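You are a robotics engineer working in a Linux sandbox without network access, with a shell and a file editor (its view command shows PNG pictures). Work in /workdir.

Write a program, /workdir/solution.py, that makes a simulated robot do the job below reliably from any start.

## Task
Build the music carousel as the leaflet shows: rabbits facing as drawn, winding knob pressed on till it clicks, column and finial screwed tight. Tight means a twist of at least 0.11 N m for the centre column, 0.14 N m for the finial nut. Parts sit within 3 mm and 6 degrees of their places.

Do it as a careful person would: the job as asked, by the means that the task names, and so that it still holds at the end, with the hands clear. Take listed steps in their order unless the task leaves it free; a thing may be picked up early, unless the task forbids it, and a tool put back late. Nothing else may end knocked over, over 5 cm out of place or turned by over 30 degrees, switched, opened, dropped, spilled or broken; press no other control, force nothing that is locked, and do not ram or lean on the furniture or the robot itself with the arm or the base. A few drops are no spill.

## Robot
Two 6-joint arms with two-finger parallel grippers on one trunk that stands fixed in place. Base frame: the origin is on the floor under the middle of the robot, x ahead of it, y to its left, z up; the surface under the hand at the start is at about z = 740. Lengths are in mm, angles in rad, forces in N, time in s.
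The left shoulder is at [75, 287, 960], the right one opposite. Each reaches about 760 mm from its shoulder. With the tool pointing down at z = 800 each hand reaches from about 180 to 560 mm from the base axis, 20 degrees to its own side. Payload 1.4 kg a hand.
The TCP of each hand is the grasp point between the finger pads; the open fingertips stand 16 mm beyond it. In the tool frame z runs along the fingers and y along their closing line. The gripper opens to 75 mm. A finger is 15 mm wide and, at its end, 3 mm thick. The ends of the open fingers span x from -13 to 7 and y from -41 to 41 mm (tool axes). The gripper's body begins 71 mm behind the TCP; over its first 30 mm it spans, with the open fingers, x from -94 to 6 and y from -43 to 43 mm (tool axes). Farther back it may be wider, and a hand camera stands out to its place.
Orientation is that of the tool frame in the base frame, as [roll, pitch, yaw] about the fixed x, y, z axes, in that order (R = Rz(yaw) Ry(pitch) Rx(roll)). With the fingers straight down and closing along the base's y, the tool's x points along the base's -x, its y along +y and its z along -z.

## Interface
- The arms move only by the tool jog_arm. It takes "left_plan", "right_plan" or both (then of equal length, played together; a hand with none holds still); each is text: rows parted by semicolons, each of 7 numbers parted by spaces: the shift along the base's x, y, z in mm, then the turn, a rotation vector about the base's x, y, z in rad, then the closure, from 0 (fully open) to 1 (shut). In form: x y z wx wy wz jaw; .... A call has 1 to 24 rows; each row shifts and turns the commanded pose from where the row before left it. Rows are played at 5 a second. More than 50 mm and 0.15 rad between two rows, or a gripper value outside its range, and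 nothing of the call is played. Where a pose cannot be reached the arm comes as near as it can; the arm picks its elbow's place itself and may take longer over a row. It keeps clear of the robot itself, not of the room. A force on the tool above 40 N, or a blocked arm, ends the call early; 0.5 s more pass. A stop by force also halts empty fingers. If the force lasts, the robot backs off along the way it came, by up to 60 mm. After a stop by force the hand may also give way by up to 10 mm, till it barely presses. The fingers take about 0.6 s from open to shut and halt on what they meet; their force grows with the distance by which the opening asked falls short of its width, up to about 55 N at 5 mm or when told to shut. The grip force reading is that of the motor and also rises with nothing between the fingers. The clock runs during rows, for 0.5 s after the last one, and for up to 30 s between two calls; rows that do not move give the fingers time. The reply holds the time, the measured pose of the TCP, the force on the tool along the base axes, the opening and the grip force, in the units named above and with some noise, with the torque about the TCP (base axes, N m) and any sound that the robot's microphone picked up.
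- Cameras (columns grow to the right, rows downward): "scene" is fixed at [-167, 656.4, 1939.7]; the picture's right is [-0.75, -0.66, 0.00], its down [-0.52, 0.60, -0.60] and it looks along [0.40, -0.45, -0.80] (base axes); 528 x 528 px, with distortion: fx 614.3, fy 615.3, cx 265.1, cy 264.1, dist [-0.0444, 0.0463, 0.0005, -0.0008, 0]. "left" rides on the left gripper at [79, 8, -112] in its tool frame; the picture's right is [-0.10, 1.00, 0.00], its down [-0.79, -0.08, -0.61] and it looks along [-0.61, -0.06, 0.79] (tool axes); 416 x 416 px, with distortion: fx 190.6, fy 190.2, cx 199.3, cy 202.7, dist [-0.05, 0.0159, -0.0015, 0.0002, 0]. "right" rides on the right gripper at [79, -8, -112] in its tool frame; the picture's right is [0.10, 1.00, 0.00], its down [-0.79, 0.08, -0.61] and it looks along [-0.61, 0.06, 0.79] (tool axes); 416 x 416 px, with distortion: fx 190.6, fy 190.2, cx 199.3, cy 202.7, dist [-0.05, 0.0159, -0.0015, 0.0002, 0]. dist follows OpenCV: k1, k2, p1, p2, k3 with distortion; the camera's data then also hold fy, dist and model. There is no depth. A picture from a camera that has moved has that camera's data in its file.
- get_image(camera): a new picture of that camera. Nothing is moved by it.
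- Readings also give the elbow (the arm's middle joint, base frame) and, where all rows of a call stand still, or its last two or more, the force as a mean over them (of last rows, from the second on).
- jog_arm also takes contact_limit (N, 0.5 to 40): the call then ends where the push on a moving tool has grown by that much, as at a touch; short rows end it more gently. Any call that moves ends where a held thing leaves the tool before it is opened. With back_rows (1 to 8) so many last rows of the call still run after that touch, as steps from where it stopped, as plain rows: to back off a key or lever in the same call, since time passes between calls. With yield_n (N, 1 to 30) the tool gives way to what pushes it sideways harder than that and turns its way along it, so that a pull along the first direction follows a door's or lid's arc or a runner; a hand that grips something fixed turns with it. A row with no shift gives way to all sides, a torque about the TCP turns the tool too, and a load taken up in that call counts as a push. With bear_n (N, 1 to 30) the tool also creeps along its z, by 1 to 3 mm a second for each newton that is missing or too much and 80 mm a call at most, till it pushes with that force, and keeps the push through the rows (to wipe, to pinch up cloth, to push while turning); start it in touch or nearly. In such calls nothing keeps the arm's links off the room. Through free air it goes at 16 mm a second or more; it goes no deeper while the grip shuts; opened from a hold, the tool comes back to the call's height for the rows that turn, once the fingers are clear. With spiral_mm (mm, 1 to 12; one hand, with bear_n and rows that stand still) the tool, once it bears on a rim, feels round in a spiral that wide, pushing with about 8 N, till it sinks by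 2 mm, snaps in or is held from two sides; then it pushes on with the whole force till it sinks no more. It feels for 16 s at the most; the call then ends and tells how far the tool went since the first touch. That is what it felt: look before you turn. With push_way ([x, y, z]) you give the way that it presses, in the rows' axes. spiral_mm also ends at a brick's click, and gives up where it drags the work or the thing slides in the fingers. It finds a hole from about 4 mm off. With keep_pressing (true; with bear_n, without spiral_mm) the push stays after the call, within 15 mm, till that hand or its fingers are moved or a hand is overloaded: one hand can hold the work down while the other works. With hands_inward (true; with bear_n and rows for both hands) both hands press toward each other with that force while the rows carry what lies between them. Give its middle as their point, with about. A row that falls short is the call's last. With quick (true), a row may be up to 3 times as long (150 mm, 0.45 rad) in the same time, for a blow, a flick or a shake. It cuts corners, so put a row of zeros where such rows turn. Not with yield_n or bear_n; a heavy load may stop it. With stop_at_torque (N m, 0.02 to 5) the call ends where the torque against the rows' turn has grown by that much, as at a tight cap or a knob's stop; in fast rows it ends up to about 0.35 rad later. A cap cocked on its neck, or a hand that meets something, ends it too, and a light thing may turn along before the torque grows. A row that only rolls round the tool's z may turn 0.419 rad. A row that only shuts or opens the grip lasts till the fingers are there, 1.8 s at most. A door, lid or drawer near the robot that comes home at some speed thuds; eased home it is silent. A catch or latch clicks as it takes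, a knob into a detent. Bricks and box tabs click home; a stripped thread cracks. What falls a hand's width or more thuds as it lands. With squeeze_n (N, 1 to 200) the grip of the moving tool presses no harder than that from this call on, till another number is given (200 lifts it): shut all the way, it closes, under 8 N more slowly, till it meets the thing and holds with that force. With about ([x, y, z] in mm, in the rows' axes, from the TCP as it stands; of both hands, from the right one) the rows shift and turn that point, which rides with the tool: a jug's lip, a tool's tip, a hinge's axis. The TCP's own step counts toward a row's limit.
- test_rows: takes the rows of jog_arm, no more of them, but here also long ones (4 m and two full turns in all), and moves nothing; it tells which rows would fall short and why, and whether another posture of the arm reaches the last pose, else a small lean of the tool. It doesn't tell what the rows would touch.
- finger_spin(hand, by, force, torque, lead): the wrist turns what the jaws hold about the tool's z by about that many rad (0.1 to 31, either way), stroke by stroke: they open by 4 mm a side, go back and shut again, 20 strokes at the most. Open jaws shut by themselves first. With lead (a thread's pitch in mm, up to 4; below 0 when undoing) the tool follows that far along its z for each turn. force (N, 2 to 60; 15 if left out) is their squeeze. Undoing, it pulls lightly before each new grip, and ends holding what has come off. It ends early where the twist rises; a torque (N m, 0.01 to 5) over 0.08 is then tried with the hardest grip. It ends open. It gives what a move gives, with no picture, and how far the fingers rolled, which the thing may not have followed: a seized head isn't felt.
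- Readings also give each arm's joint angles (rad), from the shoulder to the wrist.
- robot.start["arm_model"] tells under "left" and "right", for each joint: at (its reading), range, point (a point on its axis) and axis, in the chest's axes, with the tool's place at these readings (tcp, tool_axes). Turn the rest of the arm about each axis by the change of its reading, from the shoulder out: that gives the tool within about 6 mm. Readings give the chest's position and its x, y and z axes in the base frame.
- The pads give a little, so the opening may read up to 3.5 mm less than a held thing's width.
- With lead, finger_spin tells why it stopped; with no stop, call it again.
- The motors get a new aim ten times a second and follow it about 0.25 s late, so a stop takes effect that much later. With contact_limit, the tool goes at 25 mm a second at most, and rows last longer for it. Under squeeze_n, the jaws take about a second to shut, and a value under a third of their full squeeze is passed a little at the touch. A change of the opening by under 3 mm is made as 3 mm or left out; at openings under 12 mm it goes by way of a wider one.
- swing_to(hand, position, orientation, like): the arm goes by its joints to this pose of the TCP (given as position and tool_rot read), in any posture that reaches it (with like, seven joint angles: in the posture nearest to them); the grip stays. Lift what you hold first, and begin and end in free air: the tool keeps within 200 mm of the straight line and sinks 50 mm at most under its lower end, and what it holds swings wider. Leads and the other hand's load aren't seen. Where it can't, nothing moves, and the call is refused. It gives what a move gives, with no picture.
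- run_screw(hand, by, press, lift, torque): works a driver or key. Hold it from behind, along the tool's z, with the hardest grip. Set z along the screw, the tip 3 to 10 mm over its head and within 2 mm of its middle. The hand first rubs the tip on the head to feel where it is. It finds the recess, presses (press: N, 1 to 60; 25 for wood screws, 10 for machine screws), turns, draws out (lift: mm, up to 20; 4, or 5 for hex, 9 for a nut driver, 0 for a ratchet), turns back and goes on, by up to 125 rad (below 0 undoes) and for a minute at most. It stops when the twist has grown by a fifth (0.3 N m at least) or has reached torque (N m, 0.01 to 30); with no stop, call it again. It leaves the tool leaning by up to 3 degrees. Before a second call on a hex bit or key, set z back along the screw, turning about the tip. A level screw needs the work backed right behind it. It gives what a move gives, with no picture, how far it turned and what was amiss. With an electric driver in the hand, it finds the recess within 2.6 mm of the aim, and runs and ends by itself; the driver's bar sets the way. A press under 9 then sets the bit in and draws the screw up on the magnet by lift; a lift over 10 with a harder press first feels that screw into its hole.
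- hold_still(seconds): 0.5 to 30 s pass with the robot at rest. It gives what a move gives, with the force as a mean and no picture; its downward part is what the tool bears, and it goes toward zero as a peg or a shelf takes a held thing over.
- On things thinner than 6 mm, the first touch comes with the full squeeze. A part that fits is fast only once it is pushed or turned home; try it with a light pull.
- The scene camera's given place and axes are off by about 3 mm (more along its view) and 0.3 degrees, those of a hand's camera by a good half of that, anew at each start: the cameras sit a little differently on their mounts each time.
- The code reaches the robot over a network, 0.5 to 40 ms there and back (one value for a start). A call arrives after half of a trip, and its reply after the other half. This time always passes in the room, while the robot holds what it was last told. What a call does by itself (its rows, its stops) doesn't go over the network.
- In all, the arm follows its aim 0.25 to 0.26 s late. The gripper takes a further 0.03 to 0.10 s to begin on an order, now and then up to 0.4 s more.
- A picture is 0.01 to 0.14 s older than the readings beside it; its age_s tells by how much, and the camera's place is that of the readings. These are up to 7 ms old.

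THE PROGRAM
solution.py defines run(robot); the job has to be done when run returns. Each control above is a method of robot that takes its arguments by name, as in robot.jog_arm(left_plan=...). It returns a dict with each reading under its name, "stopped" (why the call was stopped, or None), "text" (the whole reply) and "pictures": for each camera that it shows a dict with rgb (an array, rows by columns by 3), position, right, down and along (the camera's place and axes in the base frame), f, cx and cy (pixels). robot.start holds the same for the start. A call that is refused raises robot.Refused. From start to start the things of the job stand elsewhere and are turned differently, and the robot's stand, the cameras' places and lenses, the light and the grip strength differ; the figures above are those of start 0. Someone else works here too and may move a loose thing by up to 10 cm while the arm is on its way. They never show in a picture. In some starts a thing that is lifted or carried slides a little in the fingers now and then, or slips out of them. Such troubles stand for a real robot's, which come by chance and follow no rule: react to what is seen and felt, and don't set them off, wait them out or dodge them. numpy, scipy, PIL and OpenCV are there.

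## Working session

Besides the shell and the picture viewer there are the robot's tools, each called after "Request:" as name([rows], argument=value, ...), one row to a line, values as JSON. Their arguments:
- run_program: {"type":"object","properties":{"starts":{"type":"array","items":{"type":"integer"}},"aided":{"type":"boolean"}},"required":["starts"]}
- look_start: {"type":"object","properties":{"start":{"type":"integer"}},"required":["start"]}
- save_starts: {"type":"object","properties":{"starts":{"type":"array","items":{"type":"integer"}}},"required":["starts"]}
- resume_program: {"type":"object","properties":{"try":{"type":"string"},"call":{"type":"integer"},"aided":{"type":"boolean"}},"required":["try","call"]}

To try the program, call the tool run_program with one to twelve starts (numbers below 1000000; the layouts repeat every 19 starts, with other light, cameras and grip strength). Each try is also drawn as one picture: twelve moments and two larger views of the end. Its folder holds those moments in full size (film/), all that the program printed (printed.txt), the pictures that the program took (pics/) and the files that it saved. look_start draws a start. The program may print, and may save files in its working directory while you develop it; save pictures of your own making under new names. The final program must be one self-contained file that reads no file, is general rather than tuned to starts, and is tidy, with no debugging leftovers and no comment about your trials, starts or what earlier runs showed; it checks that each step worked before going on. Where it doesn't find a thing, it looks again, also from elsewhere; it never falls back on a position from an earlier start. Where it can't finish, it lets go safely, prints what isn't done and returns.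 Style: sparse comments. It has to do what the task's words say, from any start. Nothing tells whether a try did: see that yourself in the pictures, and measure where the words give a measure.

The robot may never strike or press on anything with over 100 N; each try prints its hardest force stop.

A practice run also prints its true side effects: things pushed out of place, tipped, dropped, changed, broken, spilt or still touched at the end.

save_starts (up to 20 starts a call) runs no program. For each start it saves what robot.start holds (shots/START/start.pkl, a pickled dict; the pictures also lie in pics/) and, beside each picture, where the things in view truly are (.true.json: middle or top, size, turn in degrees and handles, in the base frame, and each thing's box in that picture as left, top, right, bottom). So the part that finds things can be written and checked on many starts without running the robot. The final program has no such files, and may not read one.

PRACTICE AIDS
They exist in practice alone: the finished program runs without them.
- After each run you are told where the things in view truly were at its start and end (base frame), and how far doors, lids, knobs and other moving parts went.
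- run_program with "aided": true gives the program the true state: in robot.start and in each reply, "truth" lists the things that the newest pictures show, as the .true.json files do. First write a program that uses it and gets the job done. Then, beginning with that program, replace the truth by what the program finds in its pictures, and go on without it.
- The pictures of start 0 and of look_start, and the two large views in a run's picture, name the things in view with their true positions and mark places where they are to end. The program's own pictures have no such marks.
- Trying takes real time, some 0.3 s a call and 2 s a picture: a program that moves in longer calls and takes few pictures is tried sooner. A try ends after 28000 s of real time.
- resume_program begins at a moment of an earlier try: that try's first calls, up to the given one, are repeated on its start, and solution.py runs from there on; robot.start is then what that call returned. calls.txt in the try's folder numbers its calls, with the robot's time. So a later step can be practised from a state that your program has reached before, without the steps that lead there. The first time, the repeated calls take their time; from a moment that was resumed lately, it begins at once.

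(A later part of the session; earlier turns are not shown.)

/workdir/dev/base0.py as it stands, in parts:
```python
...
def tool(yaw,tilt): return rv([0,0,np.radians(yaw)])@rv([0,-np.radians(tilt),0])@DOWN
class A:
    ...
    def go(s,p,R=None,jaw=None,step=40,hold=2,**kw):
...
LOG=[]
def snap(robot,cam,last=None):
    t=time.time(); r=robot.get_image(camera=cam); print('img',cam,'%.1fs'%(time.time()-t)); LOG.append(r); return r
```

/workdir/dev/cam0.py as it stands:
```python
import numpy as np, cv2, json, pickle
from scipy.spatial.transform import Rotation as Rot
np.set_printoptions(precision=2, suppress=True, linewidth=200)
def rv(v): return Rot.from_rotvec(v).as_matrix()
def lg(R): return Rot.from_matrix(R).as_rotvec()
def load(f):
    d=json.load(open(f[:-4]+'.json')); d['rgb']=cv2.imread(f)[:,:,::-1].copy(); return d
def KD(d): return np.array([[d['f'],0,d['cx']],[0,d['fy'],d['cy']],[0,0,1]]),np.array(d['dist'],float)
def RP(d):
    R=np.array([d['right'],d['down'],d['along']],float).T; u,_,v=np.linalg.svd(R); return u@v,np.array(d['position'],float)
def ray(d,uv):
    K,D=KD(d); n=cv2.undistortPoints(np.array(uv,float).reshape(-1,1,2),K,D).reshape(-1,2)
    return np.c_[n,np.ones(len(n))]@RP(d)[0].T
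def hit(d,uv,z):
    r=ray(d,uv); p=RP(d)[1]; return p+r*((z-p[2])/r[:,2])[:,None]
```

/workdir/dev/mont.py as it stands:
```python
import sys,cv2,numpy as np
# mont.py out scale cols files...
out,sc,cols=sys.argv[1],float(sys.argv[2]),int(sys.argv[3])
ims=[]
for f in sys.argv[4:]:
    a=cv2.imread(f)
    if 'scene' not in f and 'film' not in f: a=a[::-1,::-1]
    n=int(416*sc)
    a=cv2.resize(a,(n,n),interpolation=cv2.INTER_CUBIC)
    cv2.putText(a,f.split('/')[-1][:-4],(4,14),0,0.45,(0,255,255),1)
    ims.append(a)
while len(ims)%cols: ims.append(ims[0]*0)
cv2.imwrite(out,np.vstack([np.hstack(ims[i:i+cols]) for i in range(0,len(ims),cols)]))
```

```bash
cd /workdir; cat > /tmp/d.py <<'E'
import sys; sys.path.insert(0,'dev')
from cam0 import *
ims=[]
for k in range(19):
    s=pickle.load(open(f'shots/{k}/start.pkl','rb'))
    o=[]
    for c in ('left','right'):
        a=s['pictures'][c]['rgb']; g=a.astype(float).mean(2)
        gx=np.abs(np.diff(g,axis=1))[330:410]; 
        rng=np.array([g[r,100:300].max()-g[r,100:300].min() for r in range(330,410)])
        nz=np.std((g-cv2.GaussianBlur(g,(0,0),2))[360:410,170:230])
        o.append((c,round(np.median(gx[:,100:300].max(1)/rng),2),round(nz,1),a[360:410,170:230].mean((0,1)).round().tolist(),s['pictures'][c]['f'],s['pictures'][c]['cx'],s['pictures'][c]['cy'],s['pictures'][c]['dist'][0].item()))
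    print(k,o)
for k in (8,12,13,16):
    d=load(f'shots/{k}/pics/000_scene.png'); ims.append(d['rgb'][:,:,::-1])
cv2.imwrite('v/a.png',np.vstack([np.hstack(ims[:2]),np.hstack(ims[2:])]))
E
python3 /tmp/d.py | sed 's/np.float64//g'
```

```text
0 [('left', (0.3), (0.7), [46.0, 43.0, 37.0], 190.6, 199.3, 202.7, -0.05), ('right', (0.37), (1.7), [31.0, 31.0, 27.0], 190.6, 199.3, 202.7, -0.05)]
1 [('left', (0.46), (0.7), [35.0, 28.0, 22.0], 190.6, 199.3, 202.7, -0.05), ('right', (0.45), (1.2), [39.0, 33.0, 27.0], 190.6, 199.3, 202.7, -0.05)]
2 [('left', (0.37), (1.0), [29.0, 26.0, 23.0], 190.6, 199.3, 202.7, -0.05), ('right', (0.3), (0.9), [29.0, 28.0, 24.0], 190.6, 199.3, 202.7, -0.05)]
3 [('left', (0.21), (2.1), [46.0, 40.0, 33.0], 190.6, 199.3, 202.7, -0.05), ('right', (0.4), (1.4), [45.0, 41.0, 36.0], 190.6, 199.3, 202.7, -0.05)]
4 [('left', (0.36), (2.1), [35.0, 30.0, 24.0], 190.6, 199.3, 202.7, -0.05), ('right', (0.32), (0.7), [38.0, 35.0, 29.0], 190.6, 199.3, 202.7, -0.05)]
5 [('left', (0.35), (0.8), [34.0, 29.0, 23.0], 190.6, 199.3, 202.7, -0.05), ('right', (0.22), (1.5), [35.0, 32.0, 27.0], 190.6, 199.3, 202.7, -0.05)]
6 [('left', (0.35), (1.1), [41.0, 36.0, 30.0], 190.6, 199.3, 202.7, -0.05), ('right', (0.2), (0.8), [31.0, 27.0, 24.0], 190.6, 199.3, 202.7, -0.05)]
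7 [('left', (0.28), (0.6), [42.0, 37.0, 31.0], 190.6, 199.3, 202.7, -0.05), ('right', (0.26), (1.5), [43.0, 39.0, 33.0], 190.6, 199.3, 202.7, -0.05)]
8 [('left', (0.22), (1.8), [31.0, 28.0, 24.0], 190.6, 199.3, 202.7, -0.05), ('right', (0.55), (0.6), [36.0, 33.0, 28.0], 190.6, 199.3, 202.7, -0.05)]
9 [('left', (0.3), (1.3), [45.0, 37.0, 31.0], 190.6, 199.3, 202.7, -0.05), ('right', (0.35), (0.9), [47.0, 43.0, 35.0], 190.6, 199.3, 202.7, -0.05)]
10 [('left', (0.24), (1.8), [32.0, 29.0, 26.0], 190.6, 199.3, 202.7, -0.05), ('right', (0.54), (1.2), [45.0, 43.0, 40.0], 190.6, 199.3, 202.7, -0.05)]
11 [('left', (0.25), (0.9), [37.0, 33.0, 29.0], 190.6, 199.3, 202.7, -0.05), ('right', (0.37), (1.0), [45.0, 40.0, 36.0], 190.6, 199.3, 202.7, -0.05)]
12 [('left', (0.49), (1.5), [38.0, 35.0, 30.0], 190.6, 199.3, 202.7, -0.05), ('right', (0.39), (0.6), [48.0, 43.0, 38.0], 190.6, 199.3, 202.7, -0.05)]
13 [('left', (0.43), (1.6), [35.0, 33.0, 30.0], 190.6, 199.3, 202.7, -0.05), ('right', (0.37), (0.7), [36.0, 32.0, 27.0], 190.6, 199.3, 202.7, -0.05)]
14 [('left', (0.46), (1.4), [26.0, 24.0, 21.0], 190.6, 199.3, 202.7, -0.05), ('right', (0.4), (1.4), [36.0, 33.0, 28.0], 190.6, 199.3, 202.7, -0.05)]
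15 [('left', (0.28), (0.6), [29.0, 26.0, 22.0], 190.6, 199.3, 202.7, -0.05), ('right', (0.36), (0.6), [35.0, 34.0, 31.0], 190.6, 199.3, 202.7, -0.05)]
16 [('left', (0.51), (1.7), [34.0, 29.0, 25.0], 190.6, 199.3, 202.7, -0.05), ('right', (0.29), (0.6), [35.0, 30.0, 26.0], 190.6, 199.3, 202.7, -0.05)]
17 [('left', (0.24), (0.6), [45.0, 38.0, 30.0], 190.6, 199.3, 202.7, -0.05), ('right', (0.33), (2.2), [45.0, 40.0, 33.0], 190.6, 199.3, 202.7, -0.05)]
18 [('left', (0.42), (0.9), [43.0, 41.0, 37.0], 190.6, 199.3, 202.7, -0.05), ('right', (0.39), (1.9), [45.0, 42.0, 38.0], 190.6, 199.3, 202.7, -0.05)]
```

```bash
cd /workdir; cat > /tmp/d.py <<'E'
import sys; sys.path.insert(0,'dev')
from cam0 import *
d=load('shots/8/pics/000_scene.png')
print(hit(d,np.array([[1263-1056,1246-1056],[1417-1056,1319-1056]]),740))
print(hit(d,np.array([[1352-1056,1117-1056],[1506-1056,1180-1056]]),998))
print(hit(d,np.array([[1366,1372+8],[1477,1510],[1492,1478]])-1056,760))
E
python3 /tmp/d.py
cat >> dev/base0.py <<'E'
def ik(h,p,R):
    sg=1 if h=='right' else -1
    b=np.array([60,-300*sg,960.]); c=np.array(p)-44*R[:,0]-166.3*R[:,2]-b
    a=np.arctan2(c[1],c[0]); Z=rv([0,0,-a]); M=Z@R; z=M[:,2]
    u=np.arctan2(z[0],z[2]); u+=2*np.pi*(u<-1)
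    r=np.hypot(c[0],c[1])-20-74*np.sin(u); hh=c[2]-74*np.cos(u)
    D=np.hypot(r,hh); f=np.hypot(245,60); k=(D*D-264**2-f*f)/(2*264*f)
    if abs(k)>1: return None
    e=np.arccos(k); q2=np.arctan2(r,hh)-np.arctan2(f*np.sin(e),264+f*np.cos(e)); q4=e+np.arctan2(60,245); q5=u-q2-q4
    N=rv([0,-u,0])@M; b6=np.arctan2(-N[1,2],N[2,2]); N=rv([-b6,0,0])@N; q7=np.arctan2(N[1,0],N[0,0])
    return np.array([a*sg,q2,0,q4,q5,np.pi/2+b6*sg,q7*sg])
E
cat dev/base0.py > /tmp/e.py; cat >> /tmp/e.py <<'E'
print(ik('right',[597,-32.1,941.9],tool(10,45)),[0.508, 0.829, 0.0, 0.955, 0.6, 1.794, 0.236])
print(ik('left',[262.5, 78.6, 1010.8],tool(0,0)),[0.735, 0.232, 0.0, 1.442, 1.464, 1.576, 0.731])
print(ik('right',[237.0, -490.0, 999.4],tool(0,0)),[-0.705, 0.068, 0.0, 1.677, 1.388, 1.58, -0.703])
for t in (0,10,20,30,40):
    for z in (760,800,850,900):
        r=300
        while (q:=ik('right',[60+r,-300,z],tool(0,t))) is not None and q[3]>0.55: r+=2
        print(t,z,r,end=' | ')
    print()
E
python3 /tmp/e.py
```

```text
[[ 491.79  -31.51  740.  ]
 [ 659.92 -448.25  740.  ]]
[[ 788.05  -21.46  998.  ]
 [ 915.3  -397.77  998.  ]]
[[ 451.1  -503.82  760.  ]
 [ 445.04 -837.04  760.  ]
 [ 512.2  -813.88  760.  ]]
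[0.51 0.83 0.   0.96 0.6  1.81 0.24] [0.508, 0.829, 0.0, 0.955, 0.6, 1.794, 0.236]
[0.73 0.23 0.   1.44 1.47 1.57 0.73] [0.735, 0.232, 0.0, 1.442, 1.464, 1.576, 0.731]
[-0.71  0.07  0.    1.67  1.4   1.57 -0.71] [-0.705, 0.068, 0.0, 1.677, 1.388, 1.58, -0.703]
0 760 486 | 0 800 480 | 0 850 470 | 0 900 454 | 
10 760 528 | 10 800 522 | 10 850 512 | 10 900 496 | 
20 760 570 | 20 800 566 | 20 850 554 | 20 900 538 | 
30 760 612 | 30 800 608 | 30 850 598 | 30 900 584 | 
40 760 652 | 40 800 650 | 40 850 642 | 40 900 628 | 
```

```bash
cd /workdir; python3 dev/mont.py v/a.png 2.5385 1 shots/8/pics/000_scene.png
```

```text
(no output)
```

View /workdir/v/a.png

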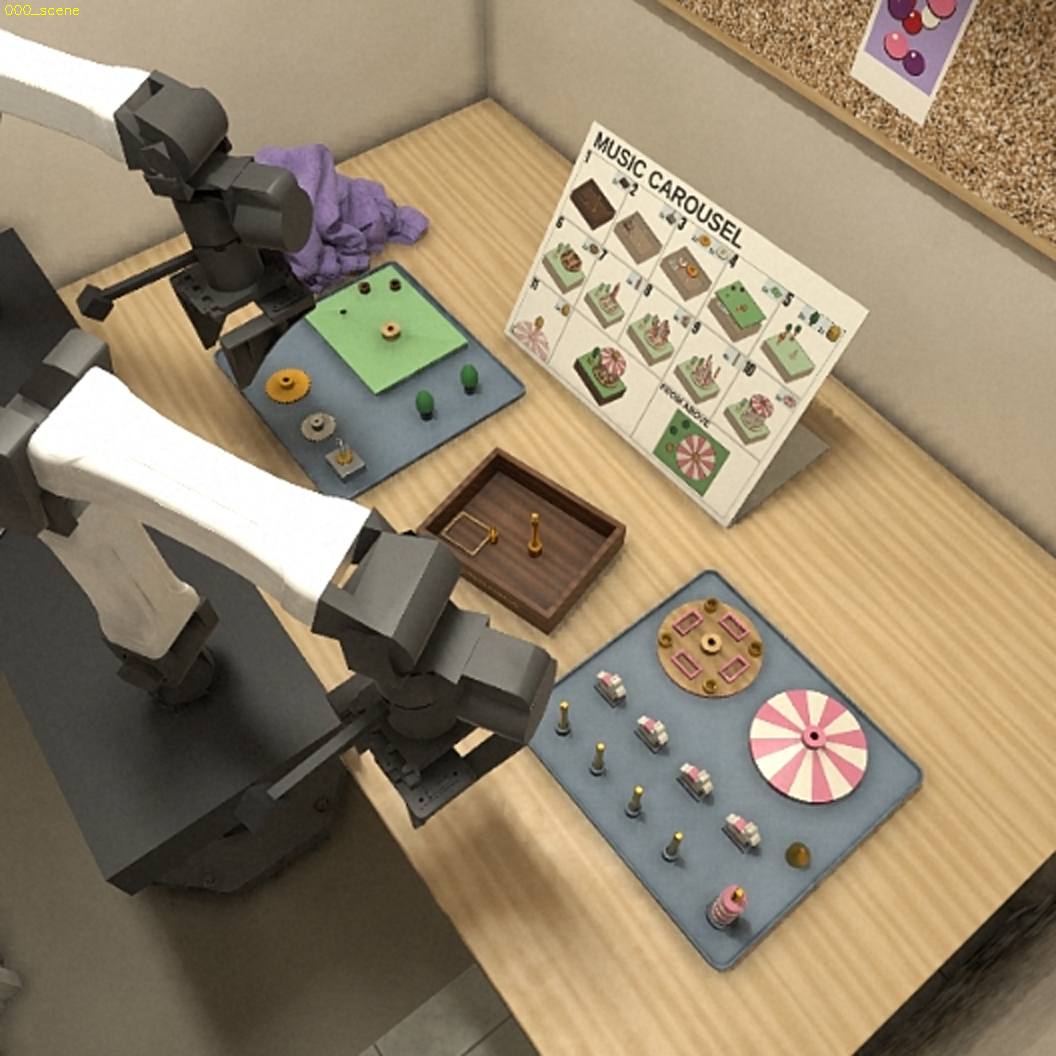

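```bash
cd /workdir; cat > /tmp/d.py <<'E'
import sys; sys.path.insert(0,'dev')
from cam0 import *
d=load('shots/8/pics/000_scene.png')
print(hit(d,np.array([[504,330],[727,525]])/2-.25,741))
print(hit(d,np.array([[594,121],[869,308]])/2-.25,998))
print(hit(d,np.array([[798,855],[724,918]])/2-.25,755))
E
python3 /tmp/d.py
```

```text
[[ 640.87  -29.89  741.  ]
 [ 665.15 -450.33  741.  ]]
[[ 791.43  -20.22  998.  ]
 [ 818.44 -438.66  998.  ]]
[[ 448.88 -776.48  755.  ]
 [ 351.64 -775.15  755.  ]]
```

```bash
cd /workdir; cat dev/base0.py > solution.py; cat >> solution.py <<'E'
def aim(tg,yaw,tilt,dist,ang):
    R=tool(yaw,tilt); a=np.radians(ang)
    cam=np.array(tg,float)-dist*R@np.array([-np.sin(a),0,np.cos(a)])
    return cam-R@np.array([79,-8,-112.]),R
def plan():
    P=[]
    b=np.array([653,-240,740.]); eu=rv([0,0,np.radians(3.3)])@np.array([0,-1.,0]); ev=rv([0,0,np.radians(3.3)])@np.array([.5,0,.866]); n=np.cross(eu,ev)
    P.append(('via',[500,-300,960],tool(0,60)))
    for v,t,us in ((190,85,(0,)),(215,85,(0,)),(190,85,(-150,-80,80,160)),(275,85,(160,80,0,-80,-150)),(130,65,(-160,-60,100))):
        for u in us:
            p=b+u*eu+v*ev+n*(36 if t>70 else 40)
            P.append((f'leaf{u}_{v}',p,tool(np.clip(np.degrees(np.arctan2(p[1]+300,p[0]-60)),-12,20),t)))
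    P.append(('via',[500,-300,960],tool(0,40)))
    def add(n,tg,yaw,tilt,dist,ang): P.append((n,*aim(tg,yaw,tilt,dist,ang)))
    add('case',[448,-321,770],0,0,215,15); add('case',[448,-321,770],0,25,215,18); add('case',[425,-290,770],-50,0,205,8); add('case',[448,-321,780],50,10,205,20)
    add('case',[448,-321,790],0,50,200,15)
    P.append(('via',[400,-200,930],tool(10,10)))
    for tg in ([343,-99,770],[346,-24,755],[349,62,755]):
        add('a',tg,20,0,180,12); add('b',tg,30,45,150,15)
    add('knob',[345,132,755],45,15,165,12); add('knob',[345,132,755],45,50,140,15)
    P.append(('via',[430,0,900],tool(30,20)))
    add('deck',[504,70,755],35,15,200,15); add('deck',[504,100,755],40,45,170,15)
    add('tree',[467,-91,770],25,45,155,15); add('tree',[500,-91,770],25,10,190,12)
    P.append(('via',[420,-150,930],tool(10,10)));P.append(('via',[420,-500,930],tool(-20,10)))
    add('turn',[533,-554,755],-25,10,180,12); add('turn',[533,-554,755],-25,35,170,20)
    add('can',[538,-699,760],-40,20,190,12); add('can',[538,-699,765],-40,40,180,22)
    P.append(('via',[420,-600,900],tool(-20,20)))
    add('rab',[412,-528,770],0,0,185,12); add('rab',[412,-528,770],0,35,175,15); add('rab',[412,-528,770],-80,40,160,15)
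    P.append(('via',[400,-600,900],tool(-20,20)))
    add('pole',[348,-556,780],0,50,150,15)
    P.append(('via',[380,-700,920],tool(-40,20)))
    add('col',[352,-775,785],-50,10,200,12); add('col',[352,-775,790],-20,45,170,15)
    add('fin',[449,-776,755],-50,25,200,12)
    return P
def run(robot):
    R=A(robot,'right'); L=A(robot,'left')
    L.go([250,420,1000],tool(0,0))
    snap(robot,'scene')
    for n,p,Q in plan():
        print(n); r=R.go(p,Q)
        if n!='via': snap(robot,'right'); LOG[-1]['read']={k:v for k,v in r.items() if k.startswith('right')}; LOG[-1]['name']=n
    pickle.dump(LOG,open('log.pkl','wb'))
E
cp solution.py /tmp/s.py; cat >> /tmp/s.py <<'E'
for n,p,R in plan(): print(n,np.array(p),'cam',p+R@np.array([79,-8,-112.]),ik('right',p,R))
E
python3 /tmp/s.py
```

```text
via [ 500 -300  960] cam [ 363.51 -308.    947.58] [ 0.    0.02  0.    2.22 -0.15  1.57  0.  ]
leaf0_190 [ 716.72 -236.33  922.54] cam [ 599.58 -255.72  853.6 ] [ 0.1   0.85  0.    1.58 -0.77  1.57 -0.  ]
leaf0_215 [ 729.2  -235.61  944.19] cam [ 612.05 -254.92  875.25] [ 0.1   0.85  0.    1.48 -0.67  1.57 -0.  ]
leaf-150_190 [708.08 -86.57 922.54] cam [ 598.07 -131.23  853.6 ] [ 0.32  0.93  0.    1.43 -0.7   1.57 -0.  ]
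leaf-80_190 [ 712.11 -156.46  922.54] cam [ 598.14 -189.74  853.6 ] [ 0.22  0.88  0.    1.53 -0.75  1.57 -0.  ]
leaf80_190 [ 721.32 -316.19  922.54] cam [ 602.7  -321.29  853.6 ] [-0.02  0.86  0.    1.57 -0.77  1.57  0.  ]
leaf160_190 [ 725.93 -396.06  922.54] cam [ 607.54 -387.07  853.6 ] [-0.14  0.9   0.    1.49 -0.73  1.57  0.  ]
leaf160_275 [ 768.36 -393.61  996.15] cam [ 649.87 -386.03  927.21] [-0.13  0.94  0.    1.09 -0.37  1.57  0.  ]
leaf80_275 [ 763.75 -313.75  996.15] cam [ 645.16 -319.43  927.21] [-0.02  0.89  0.    1.19 -0.42  1.57 -0.  ]
leaf0_275 [ 759.15 -233.88  996.15] cam [ 641.97 -253.    927.21] [ 0.09  0.88  0.    1.2  -0.42  1.57  0.  ]
leaf-80_275 [ 754.54 -154.01  996.15] cam [ 640.26 -186.21  927.21] [ 0.21  0.91  0.    1.14 -0.39  1.57 -0.  ]
leaf-150_275 [750.51 -84.13 996.15] cam [ 639.84 -127.11  927.21] [ 0.3   0.98  0.    1.01 -0.33  1.57 -0.  ]
leaf-160_130 [674.1  -78.52 872.58] cam [ 549.92 -131.81  848.31] [ 0.35  0.9   0.    1.36 -0.26  1.57 -0.  ]
leaf-60_130 [ 679.86 -178.35  872.58] cam [ 549.03 -212.18  848.31] [ 0.19  0.82  0.    1.51 -0.32  1.57 -0.  ]
leaf100_130 [ 689.07 -338.09  872.58] cam [ 553.94 -337.92  848.31] [-0.06  0.82  0.    1.52 -0.33  1.57  0.  ]
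via [ 500 -300  960] cam [ 367.49 -308.    995.02] [0.   0.2  0.   1.8  0.45 1.57 0.  ]
case [ 471.35 -313.    865.67] cam [ 392.35 -321.    977.67] [-0.03  0.79  0.    1.19  1.17  1.57 -0.03]
case [ 420.3  -313.    859.12] cam [ 301.37 -321.    927.24] [-0.04  0.22  0.    2.09  0.39  1.55 -0.04]
case [ 463.57 -323.52  861.  ] cam [ 406.66 -268.14  973.  ] [-0.13  0.7   0.    1.35  1.09  1.57  0.74]
case [ 438.5  -319.88  860.95] cam [ 382.11 -399.52  957.54] [-0.02  0.49  0.    1.68  0.87  1.43 -0.89]
case [ 403.32 -313.    863.05] cam [ 266.74 -321.    874.52] [-0.05 -0.06  0.    2.62 -0.29  1.53 -0.03]
via [ 400 -200  930] cam [ 305.62 -224.77 1026.58] [0.28 0.33 0.   1.62 1.02 1.59 0.11]
a [379.33 -77.26 834.07] cam [ 307.83 -111.8   946.07] [0.58 0.72 0.   1.43 0.99 1.57 0.23]
b [343.46 -89.5  821.67] cam [ 230.5  -163.95  845.  ] [ 0.68  0.15  0.    2.57 -0.35  1.68  0.11]
a [382.33  -2.26 819.07] cam [310.83 -36.8  931.07] [0.71 0.94 0.   1.09 1.11 1.57 0.36]
b [346.46 -14.5  806.67] cam [233.5  -88.95 830.  ] [ 0.85  0.36  0.    2.35 -0.33  1.8   0.24]
a [385.33  83.74 819.07] cam [313.83  49.2  931.07] None
b [349.46  71.5  806.67] cam [236.5   -2.95 830.  ] [ 0.99  0.56  0.    2.01 -0.16  1.9   0.34]
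knob [360.83 159.14 814.28] cam [292.03  79.03 902.02] None
knob [346.2  144.51 802.69] cam [255.28  42.28 814.17] [ 1.05  0.7   0.    1.85 -0.26  1.77  0.17]
via [430   0 900] cam [336.54 -63.2  978.23] [0.69 0.68 0.   1.24 0.89 1.63 0.15]
deck [503.75  79.59 840.47] cam [422.08  12.64 928.21] None
deck [489.54  98.31 816.67] cam [391.22   5.37 840.  ] [0.76 0.87 0.   1.41 0.08 1.61 0.04]
tree [464.37 -83.4  824.17] cam [ 345.34 -147.73  847.5 ] [ 0.5   0.45  0.    2.11 -0.2   1.62  0.05]
tree [520.25 -72.73 849.58] cam [ 435.49 -121.08  946.16] [0.46 1.19 0.   0.47 1.3  1.57 0.02]
via [ 420 -150  930] cam [ 325.62 -174.77 1026.58] [0.39 0.47 0.   1.42 1.08 1.61 0.21]
via [ 420 -500  930] cam [ 325.88 -474.26 1026.58] [-0.5   0.56  0.    1.28  1.12  1.54 -0.15]
turn [ 563.41 -559.35  825.31] cam [ 471.89 -525.5   921.89] None
turn [ 527.04 -542.4   806.08] cam [ 406.79 -495.15  852.51] [-0.48  0.77  0.    1.55  0.22  1.54 -0.04]
can [ 552.23 -700.49  842.9 ] cam [ 460.87 -634.28  921.13] None
can [ 522.9  -675.89  814.49] cam [ 416.25 -596.84  849.5 ] [-0.68  0.97  0.    1.18  0.3   1.58  0.01]
via [ 420 -600  900] cam [ 311.51 -569.03  978.23] [-0.71  0.65  0.    1.28  0.89  1.45 -0.34]
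rab [ 452.54 -520.    838.96] cam [ 373.54 -528.    950.96] [-0.47  0.97  0.    0.95  1.21  1.57 -0.47]
rab [ 406.9  -520.    836.06] cam [ 277.94 -528.    882.49] [-0.65  0.38  0.    2.03  0.22  1.21 -0.56]
rab [ 420.13 -528.03  826.76] cam [ 389.24 -398.93  861.77] [-0.42  0.48  0.    1.94  0.28  2.13  0.85]
via [ 400 -600  900] cam [ 291.51 -569.03  978.23] [-0.74  0.59  0.    1.38  0.85  1.44 -0.37]
pole [ 348.63 -548.    831.92] cam [ 212.05 -556.    843.39] [-0.92  0.28  0.    2.33 -0.1   0.92 -0.7 ]
via [ 380 -700  920] cam [ 288.65 -633.79  998.23] [-0.9   0.87  0.    0.82  1.11  1.5  -0.19]
col [ 372.48 -786.96  873.86] cam [ 303.84 -717.61  970.44] None
col [ 343.3  -763.32  851.67] cam [ 213.65 -724.65  875.  ] [-1.13  0.75  0.    1.43  0.34  1.05 -0.62]
fin [ 454.21 -769.76  846.61] cam [ 371.63 -683.8   914.73] None
```

```bash
cd /workdir; python3 - <<'E'
s=open('solution.py').read()
s=s.replace("def add(n,tg,yaw,tilt,dist,ang): P.append((n,*aim(tg,yaw,tilt,dist,ang)))","""def add(n,tg,yaw,tilt,dist,ang):
        while (q:=ik('right',*aim(tg,yaw,tilt,dist,ang))) is None or q[3]<.5: tilt+=2
        P.append((n,*aim(tg,yaw,tilt,dist,ang)))""").replace("[348,-556,780]","[348,-556,792]").replace("[352,-775,790]","[352,-775,800]")
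open('solution.py','w').write(s)
E
```

```text
(no output)
```

Request:
run_program(starts=[8])

```text
start 8: the program ran to its end; ended at 100 s after 95 calls; force stops 0; side effects: none; picture: runs/004_start8/film.png
truly, at the start (base frame, mm): music box case middle [448.0, -321.0, 785.0], turned -74.0 degrees; clockwork movement middle [343.0, -99.0, 773.0], turned -89.0 degrees; small gear middle [346.0, -24.0, 752.0], turned -89.0 degrees; large gear middle [349.0, 62.0, 752.0], turned -89.0 degrees; carousel deck middle [504.0, 70.0, 756.0], turned -89.0 degrees; carousel turntable middle [533.0, -554.0, 754.0], turned -88.0 degrees; little tree middle [467.0, -91.0, 769.0], turned -89.0 degrees; little tree middle [537.0, -89.0, 769.0], turned -89.0 degrees; wooden rabbit middle [412.0, -528.0, 768.0], turned -88.0 degrees; brass pole middle [347.0, -530.0, 779.0], turned -88.0 degrees; wooden rabbit middle [414.0, -593.0, 768.0], turned -88.0 degrees; brass pole middle [349.0, -585.0, 779.0], turned -88.0 degrees; wooden rabbit middle [416.0, -658.0, 768.0], turned -88.0 degrees; brass pole middle [350.0, -640.0, 779.0], turned -88.0 degrees; wooden rabbit middle [418.0, -722.0, 768.0], turned -88.0 degrees; brass pole middle [352.0, -695.0, 779.0], turned -88.0 degrees
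truly, at the end (base frame, mm): music box case middle [448.0, -321.0, 785.0], turned -74.0 degrees; clockwork movement middle [343.0, -99.0, 773.0], turned -89.0 degrees; small gear middle [346.0, -24.0, 752.0], turned -89.0 degrees; large gear middle [349.0, 62.0, 752.0], turned -89.0 degrees; carousel deck middle [504.0, 70.0, 756.0], turned -89.0 degrees; carousel turntable middle [533.0, -554.0, 754.0], turned -88.0 degrees; little tree middle [467.0, -91.0, 769.0], turned -89.0 degrees; little tree middle [537.0, -89.0, 769.0], turned -89.0 degrees; wooden rabbit middle [412.0, -528.0, 768.0], turned -88.0 degrees; brass pole middle [347.0, -530.0, 779.0], turned -88.0 degrees; wooden rabbit middle [414.0, -593.0, 768.0], turned -88.0 degrees; brass pole middle [349.0, -585.0, 779.0], turned -88.0 degrees; wooden rabbit middle [416.0, -658.0, 768.0], turned -88.0 degrees; brass pole middle [350.0, -640.0, 779.0], turned -88.0 degrees; wooden rabbit middle [418.0, -722.0, 768.0], turned -88.0 degrees; brass pole middle [352.0, -695.0, 779.0], turned -88.0 degrees
56, 0.0, 1.276, 1.129, 1.546, -0.147] None [] 2.3s
turn
right go [ 551.93 -554.    829.42] err [-2.73  0.    4.98] [ 0.2  -0.03  0.34] F [-4.9, 1.6, -1.0] q [-0.482, 1.127, 0.0, 0.674, 0.991, 1.55, -0.047] None [] 1.6s
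img right 1.0s
turn
right go [ 527.04 -542.4   806.08] err [-0.44 -0.4  -0.98] [-0.08  0.22  0.21] F [1.9, -1.2, 0.1] q [-0.485, 0.771, 0.0, 1.543, 0.22, 1.545, -0.044] None [] 1.2s
img right 0.6s
can
right go [ 536.59 -687.38  843.31] err [1.41 0.18 4.59] [-0.11 -0.55  0.55] F [-5.8, 4.9, 0.3] q [-0.681, 1.171, 0.0, 0.607, 0.763, 1.573, 0.009] None [] 1.6s
img right 0.6s
can
right go [ 522.9  -675.89  814.49] err [-0.2  -0.11 -4.99] [0.28 0.3  0.22] F [1.7, -2.0, -0.6] q [-0.681, 0.979, 0.0, 1.171, 0.3, 1.581, 0.012] None [] 1.0s
img right 0.7s
via
right go [ 420. -600.  900.] err [ 3.6 -1.6 -0.6] [-0.16 -0.18 -0.  ] F [0.5, -1.1, 0.3] q [-0.703, 0.661, 0.0, 1.258, 0.888, 1.452, -0.335] None [] 1.6s
rab
right go [ 452.54 -520.    838.96] err [3.86 2.3  3.24] [ 0.32 -0.52 -0.09] F [-2.1, 1.3, 0.0] q [-0.463, 0.977, 0.0, 0.93, 1.227, 1.562, -0.461] None [] 1.9s
img right 0.6s
rab
right go [ 406.9  -520.    836.06] err [1.8  1.3  0.74] [ 0.17  0.51 -0.2 ] F [0.8, -0.3, 0.0] q [-0.646, 0.386, 0.0, 2.019, 0.236, 1.222, -0.552] None [] 1.7s
img right 0.7s
rab
right go [ 420.13 -528.03  826.76] err [-0.73  0.73  3.14] [-0.1  -0.04  0.52] F [-1.7, -0.3, -0.4] q [-0.421, 0.469, 0.0, 1.946, 0.279, 2.129, 0.836] None [] 2.6s
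img right 1.1s
via
right go [ 400. -600.  900.] err [-0.5  2.9  3. ] [-0.08 -0.27  0.09] F [-1.7, 2.2, -1.1] q [-0.733, 0.571, 0.0, 1.389, 0.85, 1.44, -0.363] None [] 2.3s
pole
right go [ 348.63 -548.    843.92] err [0.57 1.6  0.88] [ 0.32  0.5  -0.12] F [0.6, -0.6, 0.0] q [-0.911, 0.241, 0.0, 2.309, -0.028, 0.925, -0.693] None [] 1.7s
img right 0.8s
via
right go [ 380. -700.  920.] err [0.5 2.  5.2] [-0.1  -0.59  0.6 ] F [-2.7, 3.6, -1.0] q [-0.901, 0.853, 0.0, 0.827, 1.11, 1.492, -0.199] None [] 1.9s
col
right go [ 358.24 -769.99  876.62] err [1.26 2.99 5.88] [ 0.36 -0.08  0.42] F [-1.7, 2.8, -0.2] q [-1.009, 1.044, 0.0, 0.66, 1.028, 1.508, -0.131] None [] 1.8s
img right 0.6s
col
right go [ 343.3  -763.32  861.67] err [ 0.7   2.02 -1.97] [ 0.44  0.41 -0.11] F [0.1, -1.4, 0.0] q [-1.131, 0.742, 0.0, 1.41, 0.382, 1.051, -0.613] None [] 1.7s
img right 0.7s
fin
right go [ 448.06 -762.43  845.96] err [0.54 2.03 6.84] [-0.3  -0.35  0.34] F [-2.2, 3.2, 0.5] q [-0.871, 1.168, 0.0, 0.576, 0.85, 1.567, -0.002] None [] 1.8s
img right 0.9s
```

```bash
cd /workdir; cat > /tmp/d.py <<'E'
import sys; sys.path.insert(0,'dev')
from cam0 import *
L=pickle.load(open('runs/004_start8/log.pkl','rb'))
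import os; os.makedirs('sv',exist_ok=True)
for i,r in enumerate(L):
    c=list(r['pictures'])[0]; print(i,r.get('name'),end='; ')
    cv2.imwrite(f'sv/{i:02d}_{c}.png',r['pictures'][c]['rgb'][:,:,::-1])
E
python3 /tmp/d.py; python3 dev/mont.py v/a.png 2 2 sv/01_right.png sv/03_right.png sv/07_right.png sv/10_right.png
```

```text
0 None; 1 leaf0_190; 2 leaf0_215; 3 leaf-150_190; 4 leaf-80_190; 5 leaf80_190; 6 leaf160_190; 7 leaf160_275; 8 leaf80_275; 9 leaf0_275; 10 leaf-80_275; 11 leaf-150_275; 12 leaf-160_130; 13 leaf-60_130; 14 leaf100_130; 15 case; 16 case; 17 case; 18 case; 19 case; 20 a; 21 b; 22 a; 23 b; 24 a; 25 b; 26 knob; 27 knob; 28 deck; 29 deck; 30 tree; 31 tree; 32 turn; 33 turn; 34 can; 35 can; 36 rab; 37 rab; 38 rab; 39 pole; 40 col; 41 col; 42 fin; 
```

View /workdir/v/a.png

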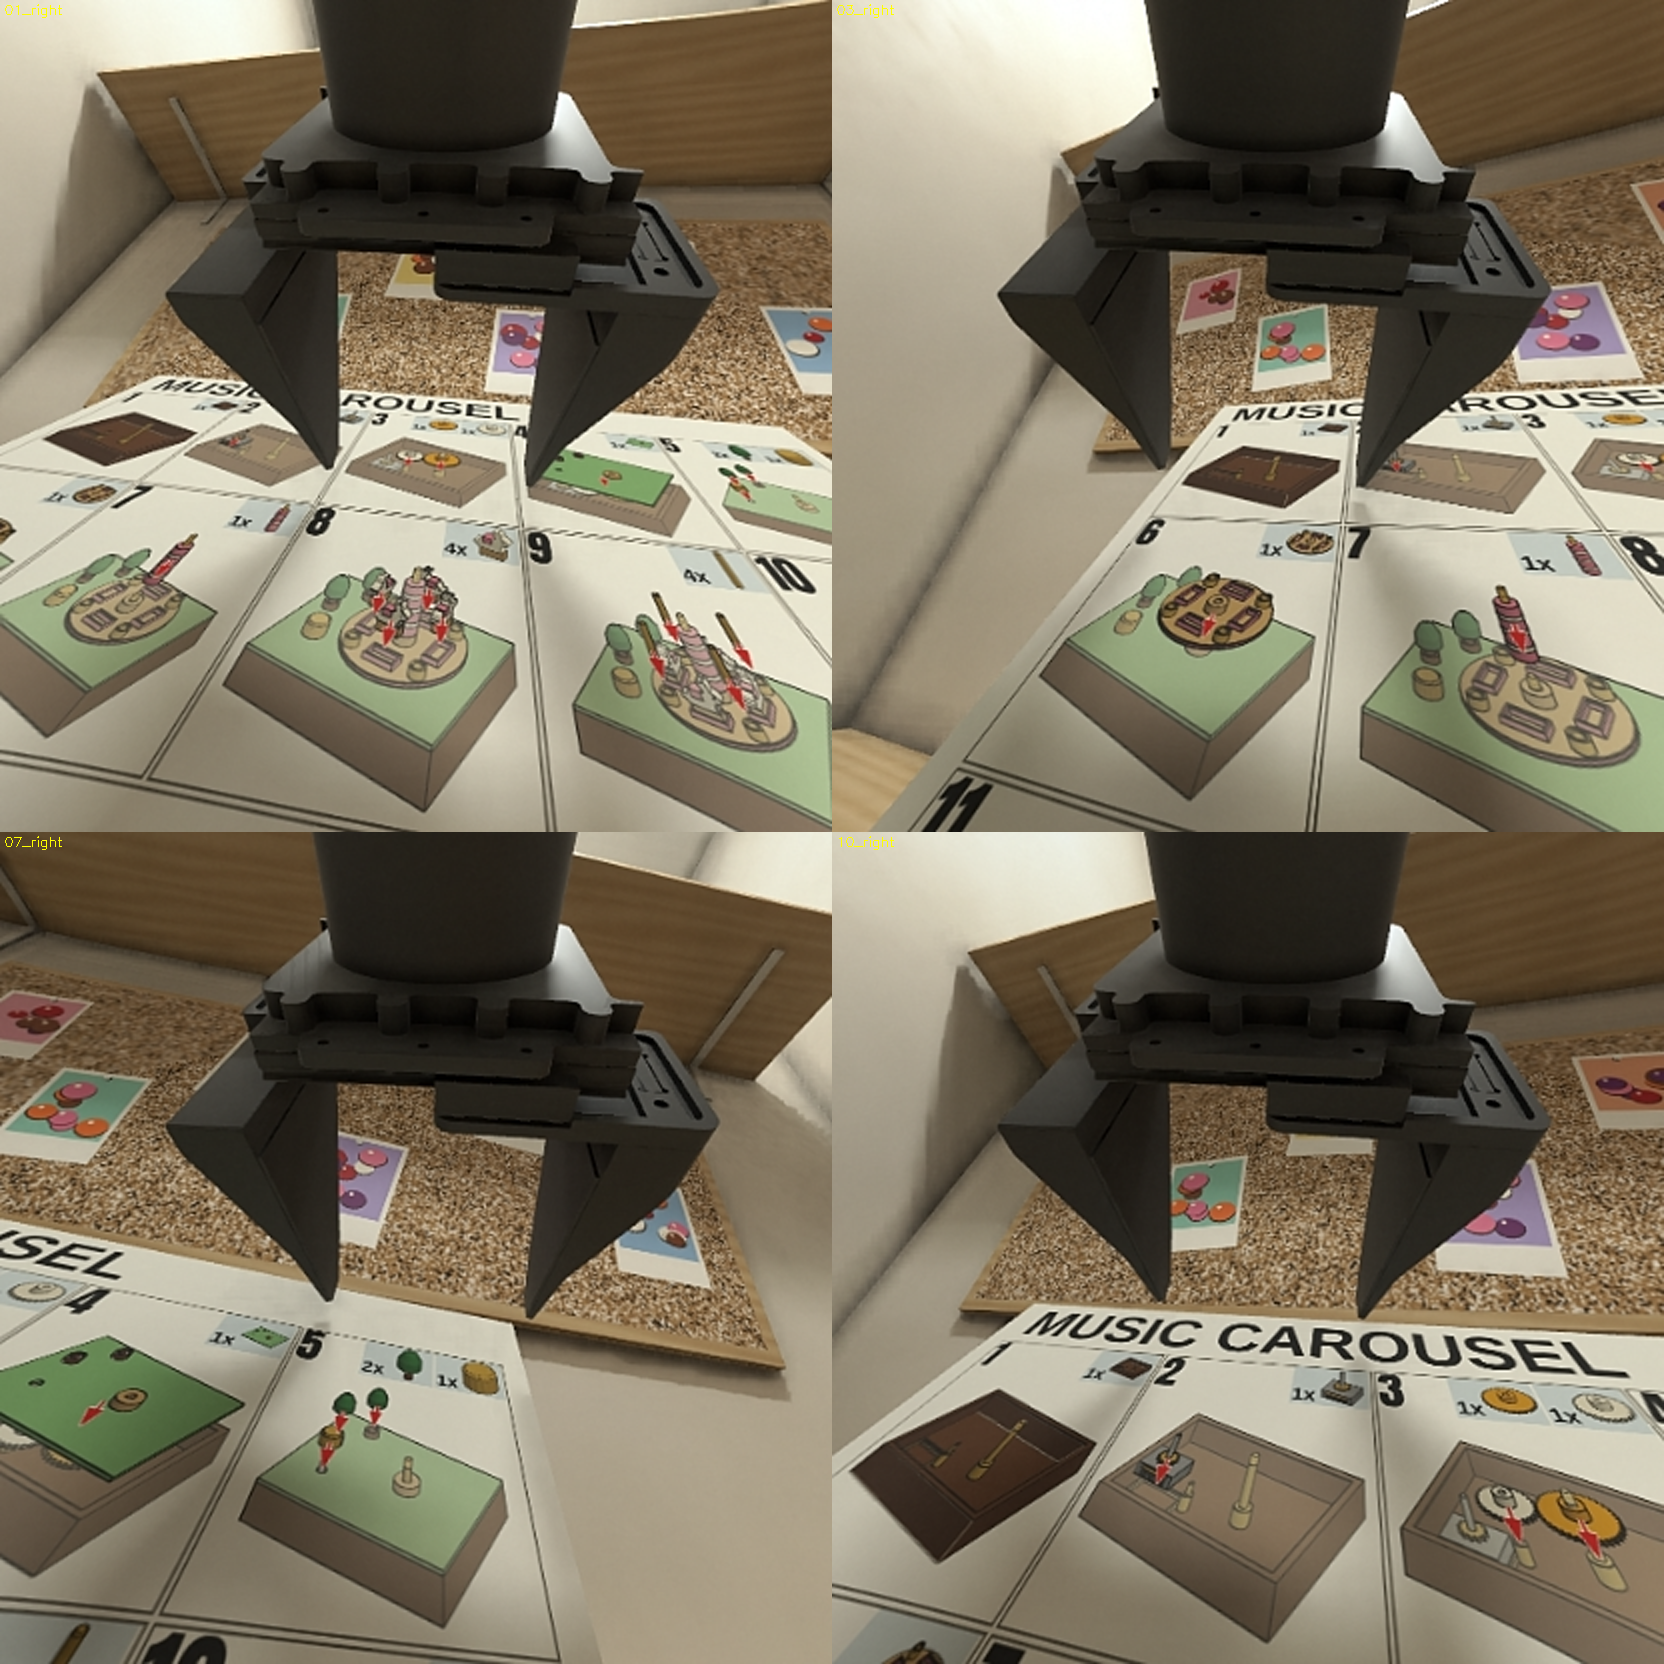

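```bash
cd /workdir; cat > /tmp/d.py <<'E'
import sys; sys.path.insert(0,'dev')
from cam0 import *
L=pickle.load(open('runs/004_start8/log.pkl','rb'))
b=np.array([653,-240,740.]); eu=rv([0,0,np.radians(3.3)])@np.array([0,-1.,0]); ev=rv([0,0,np.radians(3.3)])@np.array([.5,0,.866])
def rect(i,u,v,w,s):
    d=L[i]['pictures']['right']; K,D=KD(d); R,p=RP(d)
    g=(np.arange(int(w*s))/s-w/2); U,V=np.meshgrid(u+g,v-g)
    X=(b+U[...,None]*eu+V[...,None]*ev-p)@R
    uv=cv2.projectPoints(X.reshape(-1,3),np.zeros(3),np.zeros(3),K,D)[0].reshape(*U.shape,2).astype(np.float32)
    return cv2.remap(d['rgb'][:,:,::-1],uv[...,0],uv[...,1],cv2.INTER_LANCZOS4)
ims=[rect(1,0,140,70,10),rect(5,80,140,70,10),rect(6,160,140,70,10),rect(13,-55,55,70,10)]
cv2.imwrite('v/a.png',np.vstack([np.hstack(ims[:2]),np.hstack(ims[2:])]))
E
python3 /tmp/d.py
```

```text
(no output)
```

View /workdir/v/a.png

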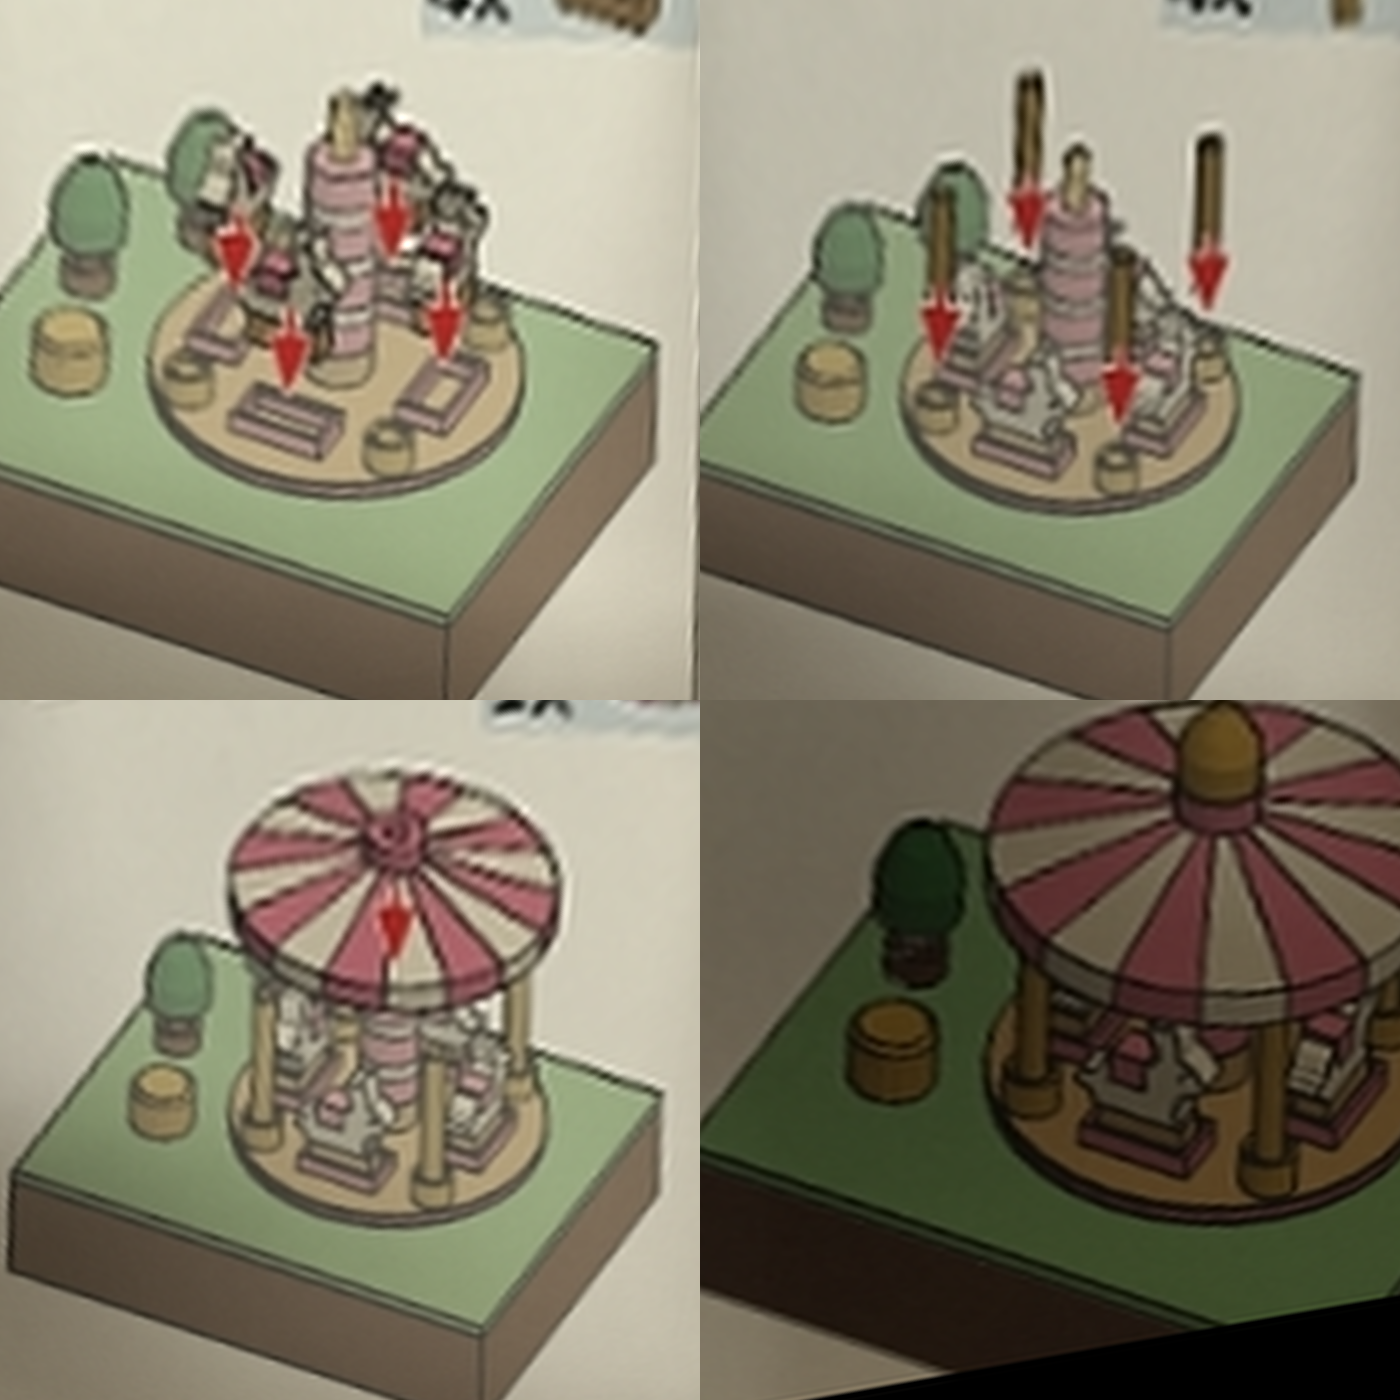

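```bash
cd /workdir; cat > dev/crop.py <<'E'
import sys,cv2,numpy as np
# crop.py out scale cols r0 r1 c0 c1 files  (upright coordinates)
out,sc,cols=sys.argv[1],float(sys.argv[2]),int(sys.argv[3]); r0,r1,c0,c1=map(int,sys.argv[4:8])
ims=[]
for f in sys.argv[8:]:
    a=cv2.imread(f)[::-1,::-1][r0:r1,c0:c1]
    a=cv2.resize(a,None,fx=sc,fy=sc,interpolation=cv2.INTER_CUBIC)
    cv2.putText(a,f.split('/')[-1][:-4],(4,14),0,0.45,(0,255,255),1)
    ims.append(a)
while len(ims)%cols: ims.append(ims[0]*0)
cv2.imwrite(out,np.vstack([np.hstack(ims[i:i+cols]) for i in range(0,len(ims),cols)]))
E
python3 dev/crop.py v/a.png 2 2 190 416 0 416 sv/{15,17,19,21,23,25}_right.png;  python3 dev/crop.py v/b.png 2 2 190 416 0 416 sv/{27,29,30,33,35,37,38,41}_right.png
```

```text
(no output)
```

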